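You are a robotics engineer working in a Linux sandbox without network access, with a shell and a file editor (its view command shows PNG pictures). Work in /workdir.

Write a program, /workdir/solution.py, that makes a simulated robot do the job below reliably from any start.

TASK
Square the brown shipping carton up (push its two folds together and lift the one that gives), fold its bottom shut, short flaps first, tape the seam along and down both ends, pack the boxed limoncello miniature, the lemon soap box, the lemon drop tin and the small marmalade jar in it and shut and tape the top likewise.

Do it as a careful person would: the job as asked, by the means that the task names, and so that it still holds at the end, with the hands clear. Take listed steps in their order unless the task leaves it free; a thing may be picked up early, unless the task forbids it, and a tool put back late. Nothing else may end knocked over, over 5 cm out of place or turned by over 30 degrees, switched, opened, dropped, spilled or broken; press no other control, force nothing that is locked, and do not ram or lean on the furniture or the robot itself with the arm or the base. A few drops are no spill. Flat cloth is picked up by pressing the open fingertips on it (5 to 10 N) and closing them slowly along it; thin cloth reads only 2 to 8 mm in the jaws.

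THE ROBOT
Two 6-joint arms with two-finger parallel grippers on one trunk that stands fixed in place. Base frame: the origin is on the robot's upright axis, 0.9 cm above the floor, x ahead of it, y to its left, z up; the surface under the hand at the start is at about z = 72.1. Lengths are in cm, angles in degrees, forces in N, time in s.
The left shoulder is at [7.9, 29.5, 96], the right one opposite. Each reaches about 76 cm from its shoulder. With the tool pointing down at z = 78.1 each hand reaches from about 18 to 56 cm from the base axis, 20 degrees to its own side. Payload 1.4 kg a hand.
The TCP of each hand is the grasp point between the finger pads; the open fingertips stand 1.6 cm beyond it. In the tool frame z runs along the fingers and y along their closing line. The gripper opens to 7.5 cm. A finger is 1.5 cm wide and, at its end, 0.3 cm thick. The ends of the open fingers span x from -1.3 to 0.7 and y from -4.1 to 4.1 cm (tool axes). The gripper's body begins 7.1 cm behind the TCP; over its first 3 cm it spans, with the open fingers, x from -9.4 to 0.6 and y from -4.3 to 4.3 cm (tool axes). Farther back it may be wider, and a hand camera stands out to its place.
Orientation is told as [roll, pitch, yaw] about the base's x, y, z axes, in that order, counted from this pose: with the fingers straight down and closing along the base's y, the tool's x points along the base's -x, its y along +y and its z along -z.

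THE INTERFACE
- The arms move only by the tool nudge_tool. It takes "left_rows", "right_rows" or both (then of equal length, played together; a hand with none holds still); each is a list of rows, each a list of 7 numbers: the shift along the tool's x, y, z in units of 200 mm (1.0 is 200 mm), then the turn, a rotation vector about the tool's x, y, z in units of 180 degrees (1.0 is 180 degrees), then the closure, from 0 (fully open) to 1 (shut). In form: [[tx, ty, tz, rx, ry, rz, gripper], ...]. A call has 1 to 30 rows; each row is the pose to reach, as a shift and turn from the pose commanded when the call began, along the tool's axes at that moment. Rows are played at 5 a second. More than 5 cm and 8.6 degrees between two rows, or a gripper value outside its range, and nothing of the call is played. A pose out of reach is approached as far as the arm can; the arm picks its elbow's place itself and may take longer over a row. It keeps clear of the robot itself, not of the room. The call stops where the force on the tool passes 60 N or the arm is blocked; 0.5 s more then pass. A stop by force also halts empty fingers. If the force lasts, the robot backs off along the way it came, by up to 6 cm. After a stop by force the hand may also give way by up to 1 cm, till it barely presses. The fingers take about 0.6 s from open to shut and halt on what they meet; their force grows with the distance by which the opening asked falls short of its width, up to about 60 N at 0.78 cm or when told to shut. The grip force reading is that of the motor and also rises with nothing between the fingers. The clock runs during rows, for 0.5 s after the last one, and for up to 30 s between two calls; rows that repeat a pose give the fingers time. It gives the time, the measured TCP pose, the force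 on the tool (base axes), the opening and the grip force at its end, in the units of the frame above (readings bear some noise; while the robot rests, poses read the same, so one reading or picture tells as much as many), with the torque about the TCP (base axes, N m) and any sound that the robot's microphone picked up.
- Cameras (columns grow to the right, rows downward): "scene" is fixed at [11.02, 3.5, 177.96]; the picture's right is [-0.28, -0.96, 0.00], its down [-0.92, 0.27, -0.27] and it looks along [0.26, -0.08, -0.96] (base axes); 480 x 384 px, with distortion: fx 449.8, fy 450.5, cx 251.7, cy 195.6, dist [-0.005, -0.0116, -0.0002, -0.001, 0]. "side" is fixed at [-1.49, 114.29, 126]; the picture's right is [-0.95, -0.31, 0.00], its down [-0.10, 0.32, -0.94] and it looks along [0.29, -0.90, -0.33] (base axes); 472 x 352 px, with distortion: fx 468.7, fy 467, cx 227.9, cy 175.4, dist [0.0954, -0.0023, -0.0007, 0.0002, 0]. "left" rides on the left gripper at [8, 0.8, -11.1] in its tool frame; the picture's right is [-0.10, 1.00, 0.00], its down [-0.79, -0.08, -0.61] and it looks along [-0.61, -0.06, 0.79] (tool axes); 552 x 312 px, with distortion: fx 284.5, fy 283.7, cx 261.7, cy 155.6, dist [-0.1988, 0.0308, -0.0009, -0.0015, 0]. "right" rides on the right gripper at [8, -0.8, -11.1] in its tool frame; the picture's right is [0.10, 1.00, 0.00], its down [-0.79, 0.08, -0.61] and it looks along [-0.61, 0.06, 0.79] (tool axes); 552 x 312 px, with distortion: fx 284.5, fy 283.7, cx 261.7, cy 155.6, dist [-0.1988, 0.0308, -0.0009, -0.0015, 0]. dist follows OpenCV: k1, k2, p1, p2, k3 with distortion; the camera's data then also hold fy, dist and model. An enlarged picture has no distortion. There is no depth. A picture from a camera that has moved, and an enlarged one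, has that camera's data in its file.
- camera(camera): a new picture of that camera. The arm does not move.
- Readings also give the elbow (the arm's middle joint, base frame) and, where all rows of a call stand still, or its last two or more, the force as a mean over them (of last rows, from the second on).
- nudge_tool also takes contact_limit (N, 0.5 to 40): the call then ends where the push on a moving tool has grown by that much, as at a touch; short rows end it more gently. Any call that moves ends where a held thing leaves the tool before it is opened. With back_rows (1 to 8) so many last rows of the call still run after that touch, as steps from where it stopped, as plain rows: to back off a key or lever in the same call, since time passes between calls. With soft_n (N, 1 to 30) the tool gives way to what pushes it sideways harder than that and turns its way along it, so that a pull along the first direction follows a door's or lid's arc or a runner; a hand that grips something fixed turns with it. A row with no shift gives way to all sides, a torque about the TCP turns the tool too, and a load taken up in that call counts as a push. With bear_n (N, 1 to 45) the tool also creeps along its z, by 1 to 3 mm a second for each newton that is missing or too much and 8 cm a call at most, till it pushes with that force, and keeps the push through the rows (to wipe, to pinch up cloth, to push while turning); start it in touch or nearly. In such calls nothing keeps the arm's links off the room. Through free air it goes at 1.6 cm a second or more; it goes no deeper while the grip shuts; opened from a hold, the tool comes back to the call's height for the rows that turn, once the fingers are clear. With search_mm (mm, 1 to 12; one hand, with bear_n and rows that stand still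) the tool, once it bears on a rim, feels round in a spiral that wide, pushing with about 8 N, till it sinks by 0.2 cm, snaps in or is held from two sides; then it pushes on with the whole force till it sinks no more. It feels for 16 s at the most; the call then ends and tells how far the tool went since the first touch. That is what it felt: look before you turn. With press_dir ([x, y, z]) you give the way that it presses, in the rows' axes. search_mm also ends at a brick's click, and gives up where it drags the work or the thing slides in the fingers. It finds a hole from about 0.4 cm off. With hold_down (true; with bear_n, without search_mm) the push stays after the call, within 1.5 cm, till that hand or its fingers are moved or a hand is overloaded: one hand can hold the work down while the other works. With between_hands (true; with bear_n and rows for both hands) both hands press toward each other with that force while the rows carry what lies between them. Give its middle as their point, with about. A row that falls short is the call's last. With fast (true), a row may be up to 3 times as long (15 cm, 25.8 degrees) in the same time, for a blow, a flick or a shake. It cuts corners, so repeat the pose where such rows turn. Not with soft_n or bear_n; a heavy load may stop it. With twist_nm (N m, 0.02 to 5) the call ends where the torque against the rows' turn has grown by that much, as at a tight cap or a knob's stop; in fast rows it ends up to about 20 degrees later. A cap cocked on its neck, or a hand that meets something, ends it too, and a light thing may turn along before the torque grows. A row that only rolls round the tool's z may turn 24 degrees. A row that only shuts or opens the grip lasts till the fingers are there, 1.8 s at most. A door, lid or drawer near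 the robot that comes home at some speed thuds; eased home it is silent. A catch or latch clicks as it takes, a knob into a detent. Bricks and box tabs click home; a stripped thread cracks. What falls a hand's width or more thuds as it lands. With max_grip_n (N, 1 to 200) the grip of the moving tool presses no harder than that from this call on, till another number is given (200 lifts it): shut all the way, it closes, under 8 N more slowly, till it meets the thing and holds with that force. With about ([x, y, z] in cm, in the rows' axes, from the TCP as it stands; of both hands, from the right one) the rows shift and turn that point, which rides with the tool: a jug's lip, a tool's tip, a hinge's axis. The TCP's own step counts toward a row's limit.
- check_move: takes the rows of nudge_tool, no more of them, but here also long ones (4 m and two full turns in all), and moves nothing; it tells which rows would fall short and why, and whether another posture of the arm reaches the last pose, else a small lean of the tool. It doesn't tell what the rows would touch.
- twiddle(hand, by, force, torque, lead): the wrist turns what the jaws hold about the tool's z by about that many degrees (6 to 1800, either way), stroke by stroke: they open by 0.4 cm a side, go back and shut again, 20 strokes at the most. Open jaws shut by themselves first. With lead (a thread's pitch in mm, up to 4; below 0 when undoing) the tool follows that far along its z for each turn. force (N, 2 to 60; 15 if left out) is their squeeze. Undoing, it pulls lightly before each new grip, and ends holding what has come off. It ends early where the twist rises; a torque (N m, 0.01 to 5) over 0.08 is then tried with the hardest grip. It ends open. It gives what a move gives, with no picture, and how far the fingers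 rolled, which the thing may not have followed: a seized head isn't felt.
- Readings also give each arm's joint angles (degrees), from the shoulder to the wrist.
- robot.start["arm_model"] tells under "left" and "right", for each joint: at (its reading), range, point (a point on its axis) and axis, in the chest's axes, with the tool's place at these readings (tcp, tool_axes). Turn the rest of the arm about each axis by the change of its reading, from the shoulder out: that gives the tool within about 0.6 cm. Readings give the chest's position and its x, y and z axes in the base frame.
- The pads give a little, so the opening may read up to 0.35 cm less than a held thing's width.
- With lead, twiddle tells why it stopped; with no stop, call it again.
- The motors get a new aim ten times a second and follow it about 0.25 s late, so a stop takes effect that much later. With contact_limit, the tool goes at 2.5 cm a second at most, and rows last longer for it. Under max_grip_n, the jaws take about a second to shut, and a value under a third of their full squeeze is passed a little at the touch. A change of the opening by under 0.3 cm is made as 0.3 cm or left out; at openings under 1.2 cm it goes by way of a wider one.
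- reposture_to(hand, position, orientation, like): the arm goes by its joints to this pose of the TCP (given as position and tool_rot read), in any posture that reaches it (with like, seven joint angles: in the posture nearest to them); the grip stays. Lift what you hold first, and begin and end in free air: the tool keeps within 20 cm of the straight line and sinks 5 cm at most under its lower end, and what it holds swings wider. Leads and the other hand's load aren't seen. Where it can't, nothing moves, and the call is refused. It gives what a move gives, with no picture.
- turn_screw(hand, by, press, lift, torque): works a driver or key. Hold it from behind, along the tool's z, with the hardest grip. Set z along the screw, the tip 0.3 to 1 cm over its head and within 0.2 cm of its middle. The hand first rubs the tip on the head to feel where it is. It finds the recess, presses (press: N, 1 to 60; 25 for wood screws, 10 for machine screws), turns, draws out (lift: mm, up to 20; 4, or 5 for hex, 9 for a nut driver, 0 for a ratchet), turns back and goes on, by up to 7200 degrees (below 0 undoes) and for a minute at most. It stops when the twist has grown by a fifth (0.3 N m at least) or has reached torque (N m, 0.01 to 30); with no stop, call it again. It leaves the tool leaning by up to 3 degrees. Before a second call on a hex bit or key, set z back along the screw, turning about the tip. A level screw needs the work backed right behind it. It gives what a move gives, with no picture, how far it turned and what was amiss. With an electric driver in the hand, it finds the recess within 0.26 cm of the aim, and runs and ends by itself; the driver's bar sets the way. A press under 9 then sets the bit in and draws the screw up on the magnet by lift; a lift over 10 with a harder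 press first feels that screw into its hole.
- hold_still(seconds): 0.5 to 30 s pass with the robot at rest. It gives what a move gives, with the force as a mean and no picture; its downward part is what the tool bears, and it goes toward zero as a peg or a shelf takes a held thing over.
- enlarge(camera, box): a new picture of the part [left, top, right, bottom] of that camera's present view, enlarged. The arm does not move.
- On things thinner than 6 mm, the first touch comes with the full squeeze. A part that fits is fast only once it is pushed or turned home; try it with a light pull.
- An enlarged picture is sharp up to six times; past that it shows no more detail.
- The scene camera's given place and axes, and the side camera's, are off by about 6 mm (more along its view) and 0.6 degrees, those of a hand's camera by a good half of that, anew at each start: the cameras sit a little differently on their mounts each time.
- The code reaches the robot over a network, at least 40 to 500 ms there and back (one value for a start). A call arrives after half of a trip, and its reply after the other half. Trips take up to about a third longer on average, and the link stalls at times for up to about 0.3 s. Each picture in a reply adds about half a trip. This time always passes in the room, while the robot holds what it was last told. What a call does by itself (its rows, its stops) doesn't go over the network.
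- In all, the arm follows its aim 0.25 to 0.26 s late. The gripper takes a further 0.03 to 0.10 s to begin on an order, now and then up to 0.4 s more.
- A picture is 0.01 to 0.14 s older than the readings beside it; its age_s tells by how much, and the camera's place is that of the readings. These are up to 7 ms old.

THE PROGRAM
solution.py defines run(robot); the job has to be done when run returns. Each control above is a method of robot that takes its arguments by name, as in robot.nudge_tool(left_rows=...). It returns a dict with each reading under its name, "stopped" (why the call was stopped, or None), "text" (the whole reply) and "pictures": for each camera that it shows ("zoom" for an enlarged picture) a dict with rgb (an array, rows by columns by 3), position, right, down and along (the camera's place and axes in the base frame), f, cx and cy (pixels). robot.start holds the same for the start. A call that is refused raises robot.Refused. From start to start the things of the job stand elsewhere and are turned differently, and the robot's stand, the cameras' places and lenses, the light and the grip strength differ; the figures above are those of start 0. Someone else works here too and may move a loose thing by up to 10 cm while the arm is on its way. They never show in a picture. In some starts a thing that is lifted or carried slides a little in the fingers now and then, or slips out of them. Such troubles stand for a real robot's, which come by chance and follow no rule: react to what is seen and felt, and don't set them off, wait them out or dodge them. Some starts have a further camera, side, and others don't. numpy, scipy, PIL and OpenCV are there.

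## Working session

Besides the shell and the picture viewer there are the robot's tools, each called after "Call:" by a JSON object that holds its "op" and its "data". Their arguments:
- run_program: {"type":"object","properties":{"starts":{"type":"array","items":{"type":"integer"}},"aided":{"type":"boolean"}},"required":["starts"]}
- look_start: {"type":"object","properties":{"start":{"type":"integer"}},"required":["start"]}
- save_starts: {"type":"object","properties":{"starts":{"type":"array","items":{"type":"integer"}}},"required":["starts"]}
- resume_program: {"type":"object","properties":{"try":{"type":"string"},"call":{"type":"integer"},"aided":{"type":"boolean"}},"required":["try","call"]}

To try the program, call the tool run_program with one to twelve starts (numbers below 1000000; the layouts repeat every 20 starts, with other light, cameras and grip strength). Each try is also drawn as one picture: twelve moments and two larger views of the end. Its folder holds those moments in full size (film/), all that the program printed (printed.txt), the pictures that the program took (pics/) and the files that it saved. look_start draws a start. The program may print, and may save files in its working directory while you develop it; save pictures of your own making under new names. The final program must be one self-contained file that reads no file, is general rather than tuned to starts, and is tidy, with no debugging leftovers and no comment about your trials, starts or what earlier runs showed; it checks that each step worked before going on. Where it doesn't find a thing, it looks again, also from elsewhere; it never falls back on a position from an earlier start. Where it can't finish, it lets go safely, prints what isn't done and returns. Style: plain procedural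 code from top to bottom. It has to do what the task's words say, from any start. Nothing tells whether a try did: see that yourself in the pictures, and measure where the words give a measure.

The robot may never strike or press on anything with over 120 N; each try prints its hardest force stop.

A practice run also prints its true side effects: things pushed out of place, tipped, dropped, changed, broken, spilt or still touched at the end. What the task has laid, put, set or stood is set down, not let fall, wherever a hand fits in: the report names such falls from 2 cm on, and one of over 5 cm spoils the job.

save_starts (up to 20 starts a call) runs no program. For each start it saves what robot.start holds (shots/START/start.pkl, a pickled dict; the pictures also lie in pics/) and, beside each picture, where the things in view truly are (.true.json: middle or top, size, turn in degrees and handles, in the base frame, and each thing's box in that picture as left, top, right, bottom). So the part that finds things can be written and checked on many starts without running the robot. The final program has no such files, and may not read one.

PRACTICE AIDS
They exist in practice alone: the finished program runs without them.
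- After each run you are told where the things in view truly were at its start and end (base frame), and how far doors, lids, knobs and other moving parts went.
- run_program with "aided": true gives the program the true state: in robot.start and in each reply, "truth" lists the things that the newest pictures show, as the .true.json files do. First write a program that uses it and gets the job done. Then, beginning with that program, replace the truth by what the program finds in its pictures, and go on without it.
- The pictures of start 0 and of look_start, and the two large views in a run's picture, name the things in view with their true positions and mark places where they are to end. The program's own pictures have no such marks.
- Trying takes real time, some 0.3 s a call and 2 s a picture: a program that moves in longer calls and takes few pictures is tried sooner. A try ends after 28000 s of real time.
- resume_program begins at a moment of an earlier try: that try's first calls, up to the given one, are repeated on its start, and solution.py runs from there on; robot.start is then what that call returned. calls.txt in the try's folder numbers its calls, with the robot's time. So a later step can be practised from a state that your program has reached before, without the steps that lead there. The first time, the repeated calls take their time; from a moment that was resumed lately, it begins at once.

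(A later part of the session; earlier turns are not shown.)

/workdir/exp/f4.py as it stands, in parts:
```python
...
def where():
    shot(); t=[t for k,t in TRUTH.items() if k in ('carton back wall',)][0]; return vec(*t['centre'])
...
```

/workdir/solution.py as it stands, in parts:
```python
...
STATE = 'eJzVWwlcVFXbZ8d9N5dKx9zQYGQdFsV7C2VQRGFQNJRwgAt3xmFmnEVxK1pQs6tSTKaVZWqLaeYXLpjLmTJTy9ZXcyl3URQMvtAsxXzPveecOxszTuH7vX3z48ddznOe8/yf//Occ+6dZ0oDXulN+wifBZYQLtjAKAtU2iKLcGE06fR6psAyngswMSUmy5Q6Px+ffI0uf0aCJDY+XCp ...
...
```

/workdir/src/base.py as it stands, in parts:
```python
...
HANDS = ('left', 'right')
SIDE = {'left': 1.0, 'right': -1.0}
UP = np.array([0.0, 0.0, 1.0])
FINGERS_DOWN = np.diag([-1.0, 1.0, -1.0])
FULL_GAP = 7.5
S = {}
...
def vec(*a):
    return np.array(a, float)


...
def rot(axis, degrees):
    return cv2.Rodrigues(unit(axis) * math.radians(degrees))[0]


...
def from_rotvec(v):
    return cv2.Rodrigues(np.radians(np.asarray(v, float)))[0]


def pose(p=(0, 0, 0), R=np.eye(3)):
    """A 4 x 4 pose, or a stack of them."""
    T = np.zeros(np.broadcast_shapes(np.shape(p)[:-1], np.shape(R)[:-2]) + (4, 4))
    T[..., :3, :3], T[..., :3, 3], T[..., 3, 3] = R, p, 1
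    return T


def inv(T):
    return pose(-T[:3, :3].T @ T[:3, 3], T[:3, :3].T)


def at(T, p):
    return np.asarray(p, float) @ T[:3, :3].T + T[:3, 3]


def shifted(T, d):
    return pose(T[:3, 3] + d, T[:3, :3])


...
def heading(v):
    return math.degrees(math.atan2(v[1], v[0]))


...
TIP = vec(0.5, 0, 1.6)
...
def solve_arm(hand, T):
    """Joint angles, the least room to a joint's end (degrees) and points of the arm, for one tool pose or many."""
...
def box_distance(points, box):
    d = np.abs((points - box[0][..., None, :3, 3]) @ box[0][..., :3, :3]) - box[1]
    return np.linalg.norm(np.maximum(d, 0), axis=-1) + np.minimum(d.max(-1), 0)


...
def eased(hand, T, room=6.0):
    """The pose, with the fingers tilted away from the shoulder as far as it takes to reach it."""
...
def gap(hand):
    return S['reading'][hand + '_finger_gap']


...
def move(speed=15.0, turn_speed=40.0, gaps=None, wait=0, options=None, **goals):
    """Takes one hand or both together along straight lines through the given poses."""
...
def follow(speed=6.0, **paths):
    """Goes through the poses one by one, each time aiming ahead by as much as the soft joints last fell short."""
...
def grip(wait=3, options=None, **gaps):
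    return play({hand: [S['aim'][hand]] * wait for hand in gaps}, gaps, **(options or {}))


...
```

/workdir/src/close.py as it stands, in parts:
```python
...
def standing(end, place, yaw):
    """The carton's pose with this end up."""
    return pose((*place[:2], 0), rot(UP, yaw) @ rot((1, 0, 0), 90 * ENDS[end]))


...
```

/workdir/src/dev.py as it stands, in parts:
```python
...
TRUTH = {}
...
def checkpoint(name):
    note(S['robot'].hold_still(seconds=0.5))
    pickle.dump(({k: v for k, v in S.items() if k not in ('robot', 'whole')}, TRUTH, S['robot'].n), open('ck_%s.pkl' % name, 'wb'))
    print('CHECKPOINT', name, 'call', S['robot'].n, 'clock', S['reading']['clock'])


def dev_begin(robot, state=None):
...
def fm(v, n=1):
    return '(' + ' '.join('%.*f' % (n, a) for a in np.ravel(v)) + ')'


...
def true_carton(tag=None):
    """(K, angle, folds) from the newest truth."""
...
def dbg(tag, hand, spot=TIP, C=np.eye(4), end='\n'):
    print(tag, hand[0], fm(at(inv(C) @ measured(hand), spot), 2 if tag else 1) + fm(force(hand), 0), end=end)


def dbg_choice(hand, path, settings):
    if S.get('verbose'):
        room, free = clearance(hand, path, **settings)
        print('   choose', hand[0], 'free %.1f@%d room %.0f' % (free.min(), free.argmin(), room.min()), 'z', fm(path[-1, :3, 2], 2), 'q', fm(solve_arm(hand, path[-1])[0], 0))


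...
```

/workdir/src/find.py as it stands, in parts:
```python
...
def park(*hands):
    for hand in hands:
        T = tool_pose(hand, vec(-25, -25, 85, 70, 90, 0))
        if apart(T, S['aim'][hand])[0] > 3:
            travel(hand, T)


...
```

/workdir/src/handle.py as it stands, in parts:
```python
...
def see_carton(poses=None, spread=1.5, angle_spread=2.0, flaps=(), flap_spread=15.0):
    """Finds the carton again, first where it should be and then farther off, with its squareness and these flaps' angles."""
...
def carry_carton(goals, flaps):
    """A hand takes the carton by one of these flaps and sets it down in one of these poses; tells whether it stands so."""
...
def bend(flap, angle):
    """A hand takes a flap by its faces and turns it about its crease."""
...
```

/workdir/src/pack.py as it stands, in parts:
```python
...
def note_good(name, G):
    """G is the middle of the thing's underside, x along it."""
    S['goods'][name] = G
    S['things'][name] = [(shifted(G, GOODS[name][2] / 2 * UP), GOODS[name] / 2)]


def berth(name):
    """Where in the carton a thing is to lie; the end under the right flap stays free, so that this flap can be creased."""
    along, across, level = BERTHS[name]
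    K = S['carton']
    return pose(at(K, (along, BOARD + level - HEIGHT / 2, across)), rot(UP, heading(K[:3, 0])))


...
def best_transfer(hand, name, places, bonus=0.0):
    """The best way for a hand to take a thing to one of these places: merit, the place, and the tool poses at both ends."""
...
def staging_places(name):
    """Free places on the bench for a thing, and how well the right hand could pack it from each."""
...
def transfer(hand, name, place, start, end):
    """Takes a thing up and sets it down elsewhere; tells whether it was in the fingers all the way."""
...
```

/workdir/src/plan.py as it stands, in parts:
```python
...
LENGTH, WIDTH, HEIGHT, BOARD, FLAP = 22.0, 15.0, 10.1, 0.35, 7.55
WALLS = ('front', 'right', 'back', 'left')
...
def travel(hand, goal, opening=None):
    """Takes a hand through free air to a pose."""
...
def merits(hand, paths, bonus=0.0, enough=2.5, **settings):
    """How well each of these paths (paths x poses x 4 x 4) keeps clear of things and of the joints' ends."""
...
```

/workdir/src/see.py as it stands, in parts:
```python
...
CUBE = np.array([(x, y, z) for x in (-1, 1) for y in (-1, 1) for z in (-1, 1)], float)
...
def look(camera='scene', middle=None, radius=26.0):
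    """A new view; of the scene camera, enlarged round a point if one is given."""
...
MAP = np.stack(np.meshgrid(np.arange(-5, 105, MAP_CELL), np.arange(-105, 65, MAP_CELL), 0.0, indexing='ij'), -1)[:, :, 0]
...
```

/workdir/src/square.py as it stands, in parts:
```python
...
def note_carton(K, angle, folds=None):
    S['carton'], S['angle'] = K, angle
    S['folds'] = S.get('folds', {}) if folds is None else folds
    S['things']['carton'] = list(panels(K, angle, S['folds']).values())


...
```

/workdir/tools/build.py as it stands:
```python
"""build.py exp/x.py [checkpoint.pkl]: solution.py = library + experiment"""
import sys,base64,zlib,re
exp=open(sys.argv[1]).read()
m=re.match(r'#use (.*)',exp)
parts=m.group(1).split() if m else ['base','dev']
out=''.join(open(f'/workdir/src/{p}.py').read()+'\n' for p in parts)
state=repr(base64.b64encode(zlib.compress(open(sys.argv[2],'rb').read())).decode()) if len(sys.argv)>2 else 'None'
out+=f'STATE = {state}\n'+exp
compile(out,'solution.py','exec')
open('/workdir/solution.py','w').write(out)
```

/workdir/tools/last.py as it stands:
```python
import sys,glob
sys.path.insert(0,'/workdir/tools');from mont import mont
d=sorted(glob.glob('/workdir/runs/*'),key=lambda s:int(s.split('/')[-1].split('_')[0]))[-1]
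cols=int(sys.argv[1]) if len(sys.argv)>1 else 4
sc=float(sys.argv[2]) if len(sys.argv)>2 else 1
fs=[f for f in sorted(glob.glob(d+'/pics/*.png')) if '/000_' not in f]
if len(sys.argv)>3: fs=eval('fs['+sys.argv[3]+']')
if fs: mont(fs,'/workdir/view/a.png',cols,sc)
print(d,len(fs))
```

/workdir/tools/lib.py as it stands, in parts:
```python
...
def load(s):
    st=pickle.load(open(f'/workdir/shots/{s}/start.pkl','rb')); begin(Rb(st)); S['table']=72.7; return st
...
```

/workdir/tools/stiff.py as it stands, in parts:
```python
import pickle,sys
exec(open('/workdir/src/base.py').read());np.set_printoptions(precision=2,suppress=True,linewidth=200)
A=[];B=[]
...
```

View /workdir/view/b.png

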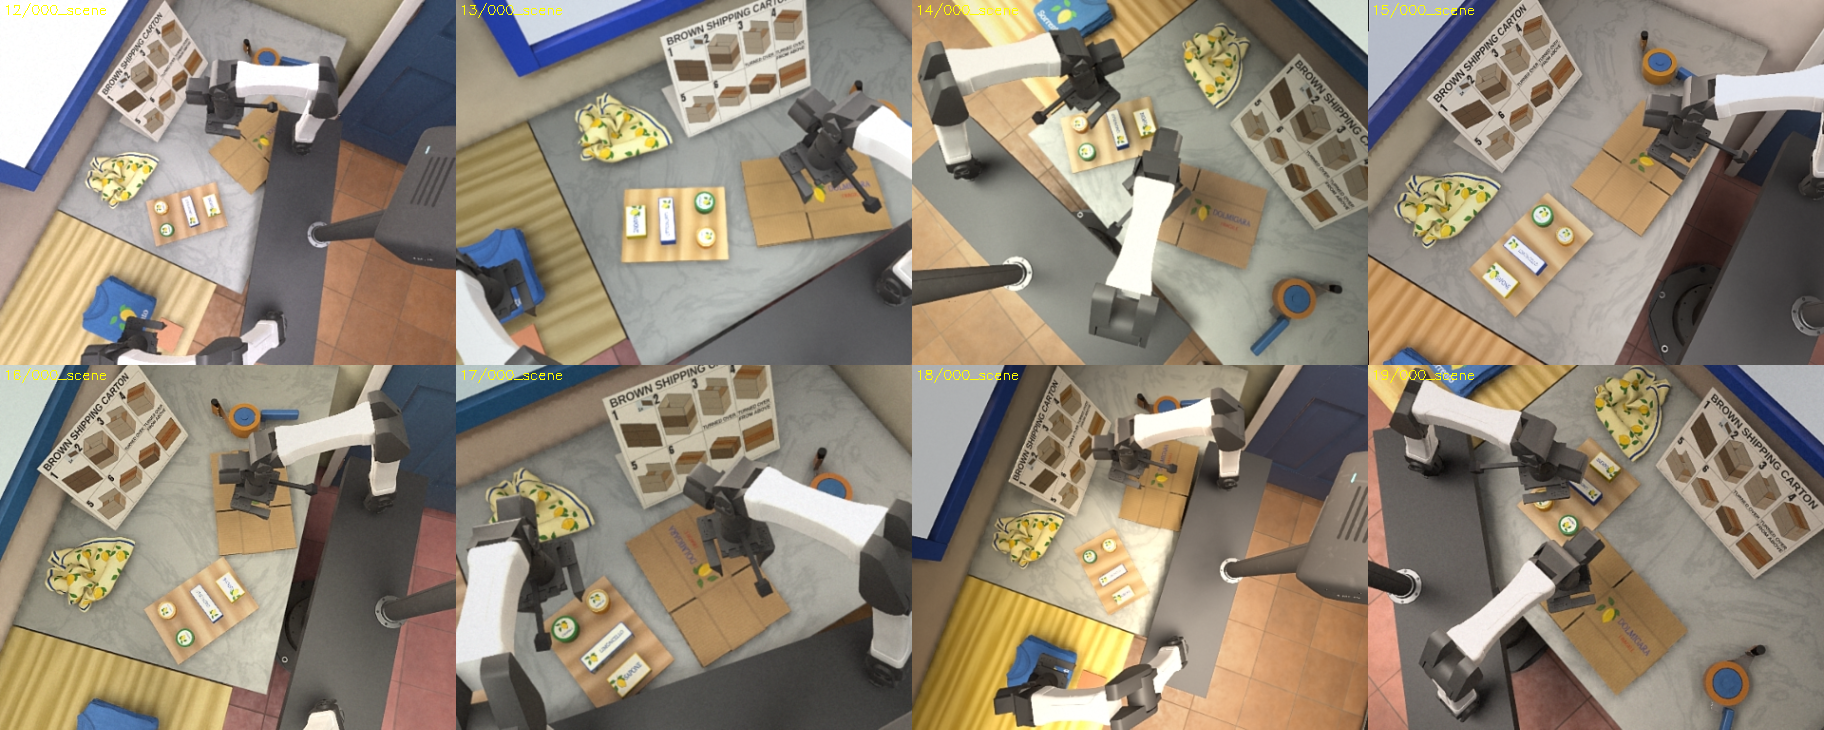

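```bash
cd /workdir && cat >> src/dev.py <<'E'


TRUE_NAME = {'limoncello': 'boxed limoncello miniature', 'soap box': 'lemon soap box', 'tin': 'lemon drop tin', 'jar': 'small marmalade jar'}


def true_good(name, say=False):
    t = TRUTH[TRUE_NAME[name]]
    G = pose(vec(*t['centre'][:2], t['foot_top_z'][0]) + S.get('bias', 0), rot(UP, t['yaw']))
    if say: print('   true', name, fm(G[:3, 3]), 'in carton', fm(at(inv(S['carton']), G[:3, 3])), 'tilt', t['tilt'], 'age', S['robot'].n - t['call'])
    return G
E
cat > exp/p1.py <<'E'
#use base plan see find square handle tape close pack dev
def bench_margin(p): return p[...,0]-33-0.1*p[...,1]
def run(robot):
    robot=dev_begin(robot,STATE); S['whole']=look(); S['goods']={}
    S['bias']=S['carton'][:3,3]-true_carton('now')[0][:3,3]; S['bias'][2]=S['table']-TRUTH['order board']['foot_top_z'][0]; print(S['bias'])
    for n in GOODS: del S['things'][TRUE_NAME[n]]; note_good(n,true_good(n))
    t=TRUTH['order board']; S['things']['board']=[(pose(t['centre']+S['bias'],rot(UP,t['yaw'])),vec(*t['size'])/2)]
    look('scene',vec(*t['centre']),16)
    note_carton(S['carton'],90,{(w,'bottom'):90 for w in WALLS})
    for w in WALLS: bend((w,'top'),-45)
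    park(*HANDS); see_carton(flaps=[(w,'top') for w in WALLS]); true_carton('open'); checkpoint('opened')
    for n in BERTHS:
        look(); note_good(n,true_good(n))
        places,ease=staging_places(n); keep=np.argsort(-ease)[:150]
        m,place,a,b=best_transfer('left',n,places[keep],2*np.minimum(ease[keep],1.6)); print(n,'stage %.1f'%m,len(places),fm(place[:2,3]),'q',fm(solve_arm('left',a)[0],0))
        travel('left',shifted(a,7*UP),FULL_GAP); look('left')
        transfer('left',n,place,a,b); park('left'); look('scene',place[:3,3],12)
        if TRUTH[TRUE_NAME[n]]['call']==robot.n: note_good(n,true_good(n,True))
        m,place,a,b=best_transfer('right',n,[berth(n)]); print(n,'pack %.1f'%m)
        travel('right',shifted(a,7*UP),FULL_GAP); look('right')
        transfer('right',n,place,a,b); look('right'); park('right'); see_carton(); true_good(n,True)
    checkpoint('packed')
E
python tools/build.py exp/p1.py runs/061_start15/ck_flipped.pkl && time python tools/dry.py 15 v | grep -v '^   \(bent\|grip\|gap\|true\|seen\)'
```

```text
[ 0.    0.   -0.66]
   choose l free 1.5@5 room 25 z (0.31 -0.74 -0.60) q (28 49 60 24 60 2)
   choose r free -1.4@1 room -46 z (0.42 -0.78 -0.46) q (45 84 14 111 148 -82)
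   choose l free -0.8@1 room -191 z (0.54 0.70 -0.46) q (62 86 14 118 144 -71)
   choose r free 1.5@5 room 25 z (0.43 0.68 -0.60) q (-8 36 80 35 43 -26)
   choose l free 1.5@5 room 35 z (0.68 -0.43 -0.60) q (66 45 69 18 117 -6)
   choose r free 1.5@5 room 16 z (0.29 0.24 -0.93) q (1 3 118 42 76 53)
   choose l free 1.5@5 room -7 z (0.24 -0.29 -0.93) q (54 20 98 40 92 -86)
   choose r free 1.5@5 room 37 z (0.49 -0.05 -0.87) q (51 25 89 49 114 4)
CHECKPOINT opened call 378 clock 0.0
limoncello stage 4.2 19 (43.0 7.0) q (9 54 93 -16 91 1)
limoncello pack -4.0
soap box stage 5.1 15 (43.0 7.0) q (-2 62 70 13 80 -6)
soap box pack -4.8
jar stage 5.7 3 (43.0 7.0) q (12 67 58 52 78 107)
jar pack -2.5Traceback (most recent call last):
  File "/workdir/tools/dry.py", line 23, in <module>
    G['run'](R()); print('dry ok')
    ~~~~~~~~^^^^^
  File "/workdir/solution.py", line 1622, in run
    transfer('right',n,place,a,b); look('right'); park('right'); see_carton(); true_good(n,True)
    ~~~~~~~~^^^^^^^^^^^^^^^^^^^^^
  File "/workdir/solution.py", line 1405, in transfer
    travel(hand, shifted(end, rises[0] * UP))
    ~~~~~~^^^^^^^^^^^^^^^^^^^^^^^^^^^^^^^^^^^
  File "/workdir/solution.py", line 429, in travel
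    raise Failed('the %s hand cannot reach %s %s' % (hand, np.round(goal[:3, 3]), np.round(solve_arm(hand, goal)[0])))
<run_path>.Failed: the right hand cannot reach [ 47. -16.  94.] [ 20.  45.  51.  93. 107. 100.]

real	0m11.102s
user	0m10.972s
sys	0m0.280s
```

```bash
cd /workdir && grep -n "eased" src/*.py | head; python - <<'E'
import re
s=open('/workdir/src/base.py').read()
s=re.sub(r"def eased.*?\n\n\n",'''def eased(hand, T):
    """The poses, with the fingers tilted away from the shoulder as far as it takes to reach them with room to spare."""
    out = (T[..., :3, 3] - vec(6, 30 * SIDE[hand], 0)) * vec(1, 1, 0)
    axis = np.cross(out, UP) / np.linalg.norm(out, axis=-1, keepdims=True)
    for _ in range(5):
        tilt = np.clip(0.5 * (9 - solve_arm(hand, T)[1]), 0, 6)[..., None] * axis
        T = pose(T[..., :3, 3], Rotation.from_rotvec(tilt.reshape(-1, 3), degrees=True).as_matrix().reshape(T[..., :3, :3].shape) @ T[..., :3, :3])
    return T


''',s,flags=re.S)
open('/workdir/src/base.py','w').write(s)
E
cat > src/pack.py <<'E'
# ---------------------------------------------------------------- packing

GOODS = {'limoncello': vec(11.7, 3.8, 3.8), 'soap box': vec(8.1, 5.1, 3.0), 'jar': vec(5.2, 5.2, 4.1), 'tin': vec(5.6, 5.6, 2.9)}
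BERTHS = {'limoncello': (-2.6, -4.0, 0), 'soap box': (-5.5, 1.3, 0), 'jar': (1.9, 1.3, 0), 'tin': (-5.0, 1.0, 3.0)}
PITCHES, TILTS = np.arange(-54, 37, 6), np.arange(-20, 21, 5)
GOODS_GRIP = 12


def note_good(name, G):
    """G is the middle of the thing's underside, x along it."""
    S['goods'][name] = G
    S['things'][name] = [(shifted(G, GOODS[name][2] / 2 * UP), GOODS[name] / 2)]


def berth(name):
    """Where in the carton a thing is to lie; the end under the right flap stays free, so that this flap can be creased."""
    along, across, level = BERTHS[name]
    K = S['carton']
    return pose(at(K, (along, BOARD + level - HEIGHT / 2, across)), rot(UP, heading(K[:3, 0])))


def raised(hand, T, rises):
    """Tool poses so far straight above each of these."""
    above = pose(T[..., None, :3, 3] + np.outer(rises, UP), T[..., None, :3, :3])
    return np.where((np.array(rises) > 1)[:, None, None], eased(hand, above), above)


def holds(hand, name, places, pitches, tilts, rises, opening):
    """For each of these poses of a thing and each pitch of the fingers: the merit of the best hold on it, and its tool pose."""
    length, width, height = GOODS[name]
    grid = np.stack(np.meshgrid(pitches, tilts, range(0, 360, 15 if length == width else 180), indexing='ij'), -1).reshape(-1, 3)
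    R = FINGERS_DOWN @ Rotation.from_euler('yxz', grid, degrees=True).as_matrix()
    tip = max(0.6, height - 2.8) + np.abs(R[:, 2, 1]) * opening / 2
    T = np.array(places)[:, None] @ pose(np.outer(tip, UP) - R @ TIP + (R @ vec(0.5, 0, 1.1)) * vec(1, 1, 0), R)
    boxes = [box for key, thing in S['things'].items() if key != name for box in thing]
    merit = merits(hand, raised(hand, T.reshape(-1, 4, 4), rises), enough=1.5, opening=opening, boxes=boxes, touching=True, partner=False)
    merit = (merit.reshape(T.shape[:2]) - np.abs(grid[:, 1]) / 20 - np.abs(grid[:, 0] - 15) / 200).reshape(len(places), len(pitches), -1)
    return merit.max(2), np.take_along_axis(T.reshape(*merit.shape, 4, 4), merit.argmax(2)[..., None, None, None], 2)[:, :, 0]


def best_transfer(hand, name, places, bonus=0.0):
    """The best way for a hand to take a thing to one of these places: merit, the place, and the tool poses at both ends."""
    takes, starts = holds(hand, name, [S['goods'][name]], PITCHES, TILTS, (0, 3, 7), FULL_GAP)
    many = len(places) > 1
    able = np.argsort(-takes[0])[:4 if many else None]
    puts, ends = holds(hand, name, places, PITCHES[able], (-10, 0, 10) if many else TILTS, (0, 5, 10), GOODS[name][1] + 1)
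    merit = np.minimum(takes[:, able], puts) + 0.2 * (takes[:, able] + puts) + np.reshape(bonus, (-1, 1))
    i, k = np.unravel_index(merit.argmax(), merit.shape)
    print('   take %.1f put %.1f pitch %d' % (takes[0, able[k]], puts[i, k], PITCHES[able[k]]))  #dev
    return merit[i, k], places[i], starts[0, able[k]], ends[i, k]


def staging_places(name):
    """Free places on the bench for a thing, and how well the right hand could pack it from each."""
    spots = MAP[::8, ::8].reshape(-1, 3) + S['table'] * UP
    spots = spots[np.abs(np.linalg.norm(spots[:, :2] - (6, -30), axis=1) - 39) < 14]
    spots = spots[np.linalg.norm(spots[:, :2] - (6, 30), axis=1) < 64]
    length, width, _ = GOODS[name]
    places = np.array([pose(spot, rot(UP, yaw)) for spot in spots for yaw in range(0, 1 if length == width else 180, 20)])
    corners = places[:, None, :3, 3] + (CUBE[::2] * (length / 2, width / 2, 0)) @ np.swapaxes(places[:, :3, :3], 1, 2)
    free = bench_margin(corners) - 1.5
    for box in (box for key, thing in S['things'].items() if key != name for box in thing):
        free = np.minimum(free, box_distance(corners, box))
    places, free = places[free.min(1) > 1], free.min(1)[free.min(1) > 1]
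    pitches = PITCHES[np.argsort(-holds('right', name, [berth(name)], PITCHES, TILTS, (0, 5, 10), width + 1)[0][0])[:3]]
    return places, holds('right', name, places, pitches, [0], (0, 7), FULL_GAP)[0].max(1) + 0.1 * np.minimum(free, 4)


def transfer(hand, name, place, start, end):
    """Takes a thing up and sets it down elsewhere; tells whether it was in the fingers all the way."""
    width = GOODS[name][1]
    follow(**{hand: raised(hand, start, (6, 3.5, 0, 0))})
    grip(wait=7, options={'max_grip_n': GOODS_GRIP}, **{hand: 0})
    print('   grip %.2f' % gap(hand), S['reading'][hand + '_finger_force'], end=' '); dbg('at', hand, TIP, S['goods'][name])  #dev
    G = S['goods'][name]
    del S['things'][name]
    reach = (GOODS[name][0] - width) / 2
    S['held'][hand] = np.array([(*at(inv(start) @ G, (x, 0, GOODS[name][2] / 2)), 0.6 * width) for x in (-reach, 0, reach)])
    move(speed=8, **{hand: list(raised(hand, start, (3, 7)))})
    inside = box_distance(place[:3, 3], (S['carton'], vec(LENGTH, HEIGHT, WIDTH) / 2)) < 1
    way = list(raised(hand, end, (19, 14, 10, 7, 4.5, 2, 0.6, -0.1) if inside else (6, 2, 0.6, -0.1)))
    travel(hand, way[0])
    follow(**{hand: way})
    print('   gap %.2f' % gap(hand), end=' '); dbg('at', hand, TIP, place)  #dev
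    grip(options={'max_grip_n': 200}, **{hand: min(gap(hand) + 1.2, FULL_GAP)})
    S['held'][hand] = None
    move(speed=8, **{hand: way[-3::-1]})
    note_good(name, place)
E
python - <<'E'
s=open('/workdir/exp/p1.py').read()
s=s.replace("    for w in WALLS: bend","    carry_carton([standing('top',(45,-29),-75)],[(w,'top') for w in WALLS])\n    for w in WALLS: bend")
s=s.replace("travel('left',shifted(a,7*UP)","travel('left',raised('left',a,[7])[0]").replace("travel('right',shifted(a,7*UP)","travel('right',raised('right',a,[7])[0]")
open('/workdir/exp/p1.py','w').write(s)
import pickle; print(pickle.load(open('/workdir/runs/061_start15/ck_flipped.pkl','rb'))[0]['gun'].round(1))
E
python tools/build.py exp/p1.py runs/061_start15/ck_flipped.pkl && time python tools/dry.py 15 v | grep -v '^   \(bent\|grip\|gap\|true\|seen\)'
```

```text
src/base.py:193:def eased(hand, T, room=6.0):
src/pack.py:16:    """Where in the carton a thing is to lie; the end under the right flap stays free, so that this flap can be creased."""
[[  0.7  -0.7   0.   56.9]
 [  0.7   0.7   0.  -48.6]
 [  0.    0.    1.   71.3]
 [  0.    0.    0.    1. ]]
[ 0.    0.   -0.66]
   choose l free 1.6@1 room 16 z (0.22 -0.84 -0.50) q (60 57 51 12 77 -8)
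   choose r free 3.0@1 room 17 z (-0.00 -0.00 -1.00) q (-10 15 101 65 90 65)
   carry right 2.3 0 9
   choose l free -0.9@2 room -62 z (-0.11 -0.70 -0.71) q (39 80 14 60 52 161)
   choose r free -1.4@1 room -44 z (-0.03 -0.80 -0.60) q (24 82 14 115 136 -78)Traceback (most recent call last):
  File "/workdir/tools/dry.py", line 23, in <module>
    G['run'](R()); print('dry ok')
    ~~~~~~~~^^^^^
  File "/workdir/solution.py", line 1618, in run
    for w in WALLS: bend((w,'top'),-45)
                    ~~~~^^^^^^^^^^^^^^^
  File "/workdir/solution.py", line 1096, in bend
    move(speed=6, turn_speed=25, wait=2, **{hand: path[2:6]})
    ~~~~^^^^^^^^^^^^^^^^^^^^^^^^^^^^^^^^^^^^^^^^^^^^^^^^^^^^^
  File "/workdir/solution.py", line 301, in move
    return play(paths, gaps, **(options or {}))
  File "/workdir/solution.py", line 263, in play
    raise Failed('the %s hand cannot reach %s %s room %.1f plate %.1f' % (hand, np.round(T[:3, 3]), np.round(solve_arm(hand, T)[0]), room, (box_distance(middles, PLATE) - radii).min()))
<run_path>.Failed: the right hand cannot reach [ 53. -25.  87.] [ 24.  69.  45.  88. 137. -76.] room -1.4 plate 10.5

real	0m1.053s
user	0m1.027s
sys	0m0.181s
```

```bash
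cd /workdir && python - <<'E'
s=open('/workdir/exp/p1.py').read()
s=s.replace("    carry_carton([standing('top',(45,-29),-75)],[(w,'top') for w in WALLS])\n","")
s=s.replace("true_carton('open'); ","true_carton('open')\n    carry_carton([standing('top',(45,-28),-75)],[(w,'top') for w in WALLS]); true_carton('moved'); ")
open('/workdir/exp/p1.py','w').write(s)
s=open('/workdir/src/dev.py').read()
s=s.replace("def dbg_choice(hand, path, settings):\n    if S.get('verbose'):","def dbg_choice(hand, path, settings):\n    if S.get('verbose', 0) > 1:")
open('/workdir/src/dev.py','w').write(s)
E
python tools/build.py exp/p1.py runs/061_start15/ck_flipped.pkl && time python tools/dry.py 15 v | grep -v '^   \(bent\|grip\|gap\|true\|seen\)'
```

```text
[ 0.    0.   -0.66]
   carry right 2.4 0 9
CHECKPOINT opened call 394 clock 0.0
   take 1.7 put 1.9 pitch -30
limoncello stage 5.6 104 (43.0 3.0) q (9 63 65 22 90 1)
   take 1.9 put 0.3 pitch 6
limoncello pack 0.8
   take 1.8 put 1.8 pitch -36
soap box stage 5.7 109 (43.0 -1.0) q (-1 61 72 11 85 -7)
   take 1.8 put -3.4 pitch -12
soap box pack -3.7
   take 1.9 put 2.0 pitch 18
jar stage 5.9 15 (39.0 3.0) q (31 68 57 52 108 -101)
   take 2.0 put -1.4 pitch 12
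jar pack -1.3
   take 1.7 put 1.7 pitch -42
tin stage 5.5 15 (43.0 -1.0) q (20 67 63 8 96 7)
   take 2.0 put 1.5 pitch 12
tin pack 2.2
CHECKPOINT packed call 555 clock 0.0
dry ok
real	0m15.878s
user	0m15.747s
sys	0m0.308s
```

```bash
cd /workdir && sed -i "s/look('right'); park('right'); see_carton()/del S['things'][n]; look('right'); park('right'); see_carton()/" exp/p1.py && python tools/build.py exp/p1.py runs/061_start15/ck_flipped.pkl && python tools/dry.py 15 v | grep 'take\|dry'
```

```text
   take 1.7 put 1.9 pitch -30
   take 1.9 put 0.3 pitch 6
   take 1.8 put 1.8 pitch -36
   take 2.0 put 1.3 pitch 18
   take 1.9 put 2.0 pitch 18
   take 2.0 put 1.2 pitch 12
   take 1.7 put 1.7 pitch -42
   take 2.0 put 1.5 pitch 12
dry ok
```

Call:
{"op": "resume_program", "data": {"try": "061_start15", "call": 344, "aided": true}}

```text
start 15: the program crashed; ended at 1109 s after 108 calls; force stops 0; side effects: none; picture: runs/062_start15/film.png
truly, at the start (base frame, cm): brown shipping carton middle [49.6, -11.7, 72.2], turned -96.0 degrees; boxed limoncello miniature middle [62.2, 21.3, 74.7], turned 172.0 degrees; brown shipping carton inside top [45.1, -11.2, 79.9], turned -96.0 degrees; lemon soap box middle [63.9, 29.9, 74.3], turned 172.0 degrees; lemon drop tin middle [64.5, 9.8, 74.2], turned 169.0 degrees; small marmalade jar middle [55.7, 11.5, 74.8], turned 169.0 degrees; brown shipping carton front bottom flap middle [40.7, -10.8, 72.2], turned to 0.0 degrees (shut 90.0, open 0.0); brown shipping carton back bottom flap middle [39.2, -25.7, 73.1], turned to 0.0 degrees (shut 90.0, open 0.0); brown shipping carton left bottom flap middle [41.5, -7.3, 72.8], turned to 0.0 degrees (shut 90.0, open 0.0); brown shipping carton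 back wall middle [48.0, -26.6, 73.1], turned to 178.0 degrees (shut 90.0, open 0.0); brown shipping carton left wall middle [49.9, -8.2, 72.8], turned to 2.0 degrees (shut 90.0, open 0.0); terracotta tile middle [45.8, 64.3, 72.5], turned -88.0 degrees; brown shipping carton front top flap middle [58.4, -12.6, 72.2], turned to 0.0 degrees (shut 90.0, open 0.0); brown shipping carton left top flap middle [58.4, -9.1, 72.8], turned to 0.0 degrees (shut 90.0, open 0.0); brown shipping carton back top flap middle [56.9, -27.5, 73.1], turned to 0.0 degrees (shut 90.0, open 0.0); folded blue t-shirt middle [65.2, 64.1, 77.2], turned -87.0 degrees
truly, at the end (base frame, cm): brown shipping carton middle [52.3, -25.4, 77.2], turned -75.0 degrees; boxed limoncello miniature middle [48.3, -24.5, 74.7], turned 105.0 degrees; brown shipping carton inside top [44.9, -27.4, 72.8], turned -75.0 degrees; lemon soap box middle [62.5, 29.5, 74.3], turned 173.0 degrees; lemon drop tin middle [64.5, 9.8, 74.2], turned 169.0 degrees; small marmalade jar middle [55.7, 11.5, 74.8], turned 169.0 degrees; brown shipping carton back top flap middle [37.5, -29.7, 86.1], turned to -1.4 degrees (shut 90.0, open 0.0); brown shipping carton right top flap middle [47.9, -38.4, 85.7], turned to -1.4 degrees (shut 90.0, open 0.0); brown shipping carton left top flap middle [42.0, -16.7, 85.7], turned to -1.1 degrees (shut 90.0, open 0.0); brown shipping carton front top flap middle [52.4, -25.4, 86.1], turned to -1.3 degrees (shut 90.0, open 0.0); brown shipping carton back wall middle [37.6, -29.7, 77.2], turned to 91.4 degrees (shut 90.0, open 0.0)
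truly, parts that move: brown shipping carton front bottom flap turns from 90 (shut) to 0 (open) degrees: 0 at the start, 0 to 90.3 on the way, 90.1 at the end; brown shipping carton back bottom flap turns from 90 (shut) to 0 (open) degrees: 0 at the start, 0 to 90.3 on the way, 90.1 at the end; brown shipping carton left bottom flap turns from 90 (shut) to 0 (open) degrees: 0 at the start, 0 to 90 on the way, 89.8 at the end; brown shipping carton back wall turns from 90 (shut) to 0 (open) degrees: 178 at the start, 91.4 to 178 on the way, 91.4 at the end; brown shipping carton left wall turns from 90 (shut) to 0 (open) degrees: 2 at the start, 2 to 88.6 on the way, 88.6 at the end; brown shipping carton front top flap turns from 90 (shut) to 0 (open) degrees: 0 at the start, -3.4 to 0 on the way, -1.3 at the end; brown shipping carton left top flap turns from 90 (shut) to 0 (open) degrees: 0 at the start, -1.1 to 0 on the way, -1.1 at the end; brown shipping carton back top flap turns from 90 (shut) to 0 (open) degrees: 0 at the start, -1.6 to 6.8 on the way, -1.4 at the end
[345] now carton (46.3 -14.7 77.2) e az -49 z -0.00 fz 1.00 nz 0.00 ang 88.9  
[-0.03  0.66 -0.66]
   bent fb=90 ft=-3 lb=90 rb=90
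   bent bb=90 fb=90 lb=90 rb=90 rt=-7
   bent bb=90 lb=90 rb=90
   bent bb=90 fb=90 lb=90 rb=90
   seen (49.1 -15.6 76.6) az -49 (89.0 -1.2 -2.6 -1.2 -22.0) share 0.69 wide 0.0
[377] open carton (49.0 -16.0 77.2) e az -49 z -0.00 fz 1.00 nz 0.00 ang 88.8  
   carry right 2.3 0 9
   seen (45.1 -27.6 76.6) az -74 (88.4) share 0.72 wide 0.0
[393] moved carton (45.1 -28.0 77.2) e az -74 z 0.00 fz 1.00 nz -0.00 ang 88.6  bt=-2 rt=-1 ft=-1
CHECKPOINT opened call 394 clock 987.7
   take 1.7 put 1.9 pitch -30
limoncello stage 5.7 100 (43.0 3.0) q (8 62 66 22 90 0)
   grip 3.89 13.7 at l (-0.06 0.07 0.94)(-2 0 1)
   gap 3.88 at l (-0.51 -0.08 1.43)(-3 2 5)
   true limoncello (43.4 4.0 71.3) in carton (-30.8 -5.2 -6.8) tilt 0 age 0
   take 1.9 put 0.3 pitch 6
limoncello pack 0.7
   grip 3.86 14.0 at r (0.60 0.20 0.53)(-2 -2 -0)
   gap 3.86 at r (-0.63 0.35 1.70)(-1 0 0)
   seen (44.9 -27.2 76.6) az -75 (88.3) share 0.67 wide 0.0
   true limoncello (48.3 -23.8 72.0) in carton (-2.4 -4.5 -4.1) tilt 0 age 0
   take 1.8 put 1.8 pitch -36
soap box stage 5.7 105 (43.0 -1.0) q (-2 61 72 11 84 -8)
   grip 5.17 16.0 at l (-0.18 -0.13 0.30)(-2 0 1)
   [443] stopped in row 6 (left hand): the held thing left the tool; the commanded pose is now the measured one
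   gap 0.00 at l (0.01 0.04 0.50)(-2 2 5)
   true soap box (62.5 30.2 72.1) in carton (-50.9 -4.4 -31.7) tilt 0 age 0
   take -403.8 put 0.5 pitch 18
soap box pack -484.5
Traceback (most recent call last):
  File "solution.py", line 1628, in run
    travel('right',raised('right',a,[7])[0],FULL_GAP); look('right')
    ~~~~~~^^^^^^^^^^^^^^^^^^^^^^^^^^^^^^^^^^^^^^^^^^^
  File "solution.py", line 429, in travel
    raise Failed('the %s hand cannot reach %s %s' % (hand, np.round(goal[:3, 3]), np.round(solve_arm(hand, goal)[0])))
<run_path>.Failed: the right hand cannot reach [62. 30. 81.] [  53.   89.   14.   37.  108. -123.]
```

```bash
cd /workdir && python tools/last.py 4 0.85 && sed -n '438,448p' runs/062_start15/calls.txt | cut -c1-200
```

```text
/workdir/runs/062_start15 13
438 1077.9 s nudge_tool
439 1079.4 s nudge_tool
440 1080.9 s nudge_tool
441 1082.0 s nudge_tool
442 1086.0 s nudge_tool
443 1089.5 s nudge_tool
444 1093.6 s nudge_tool
445 1094.7 s nudge_tool
446 1096.4 s nudge_tool
447 1097.8 s nudge_tool
448 1098.9 s nudge_tool
```

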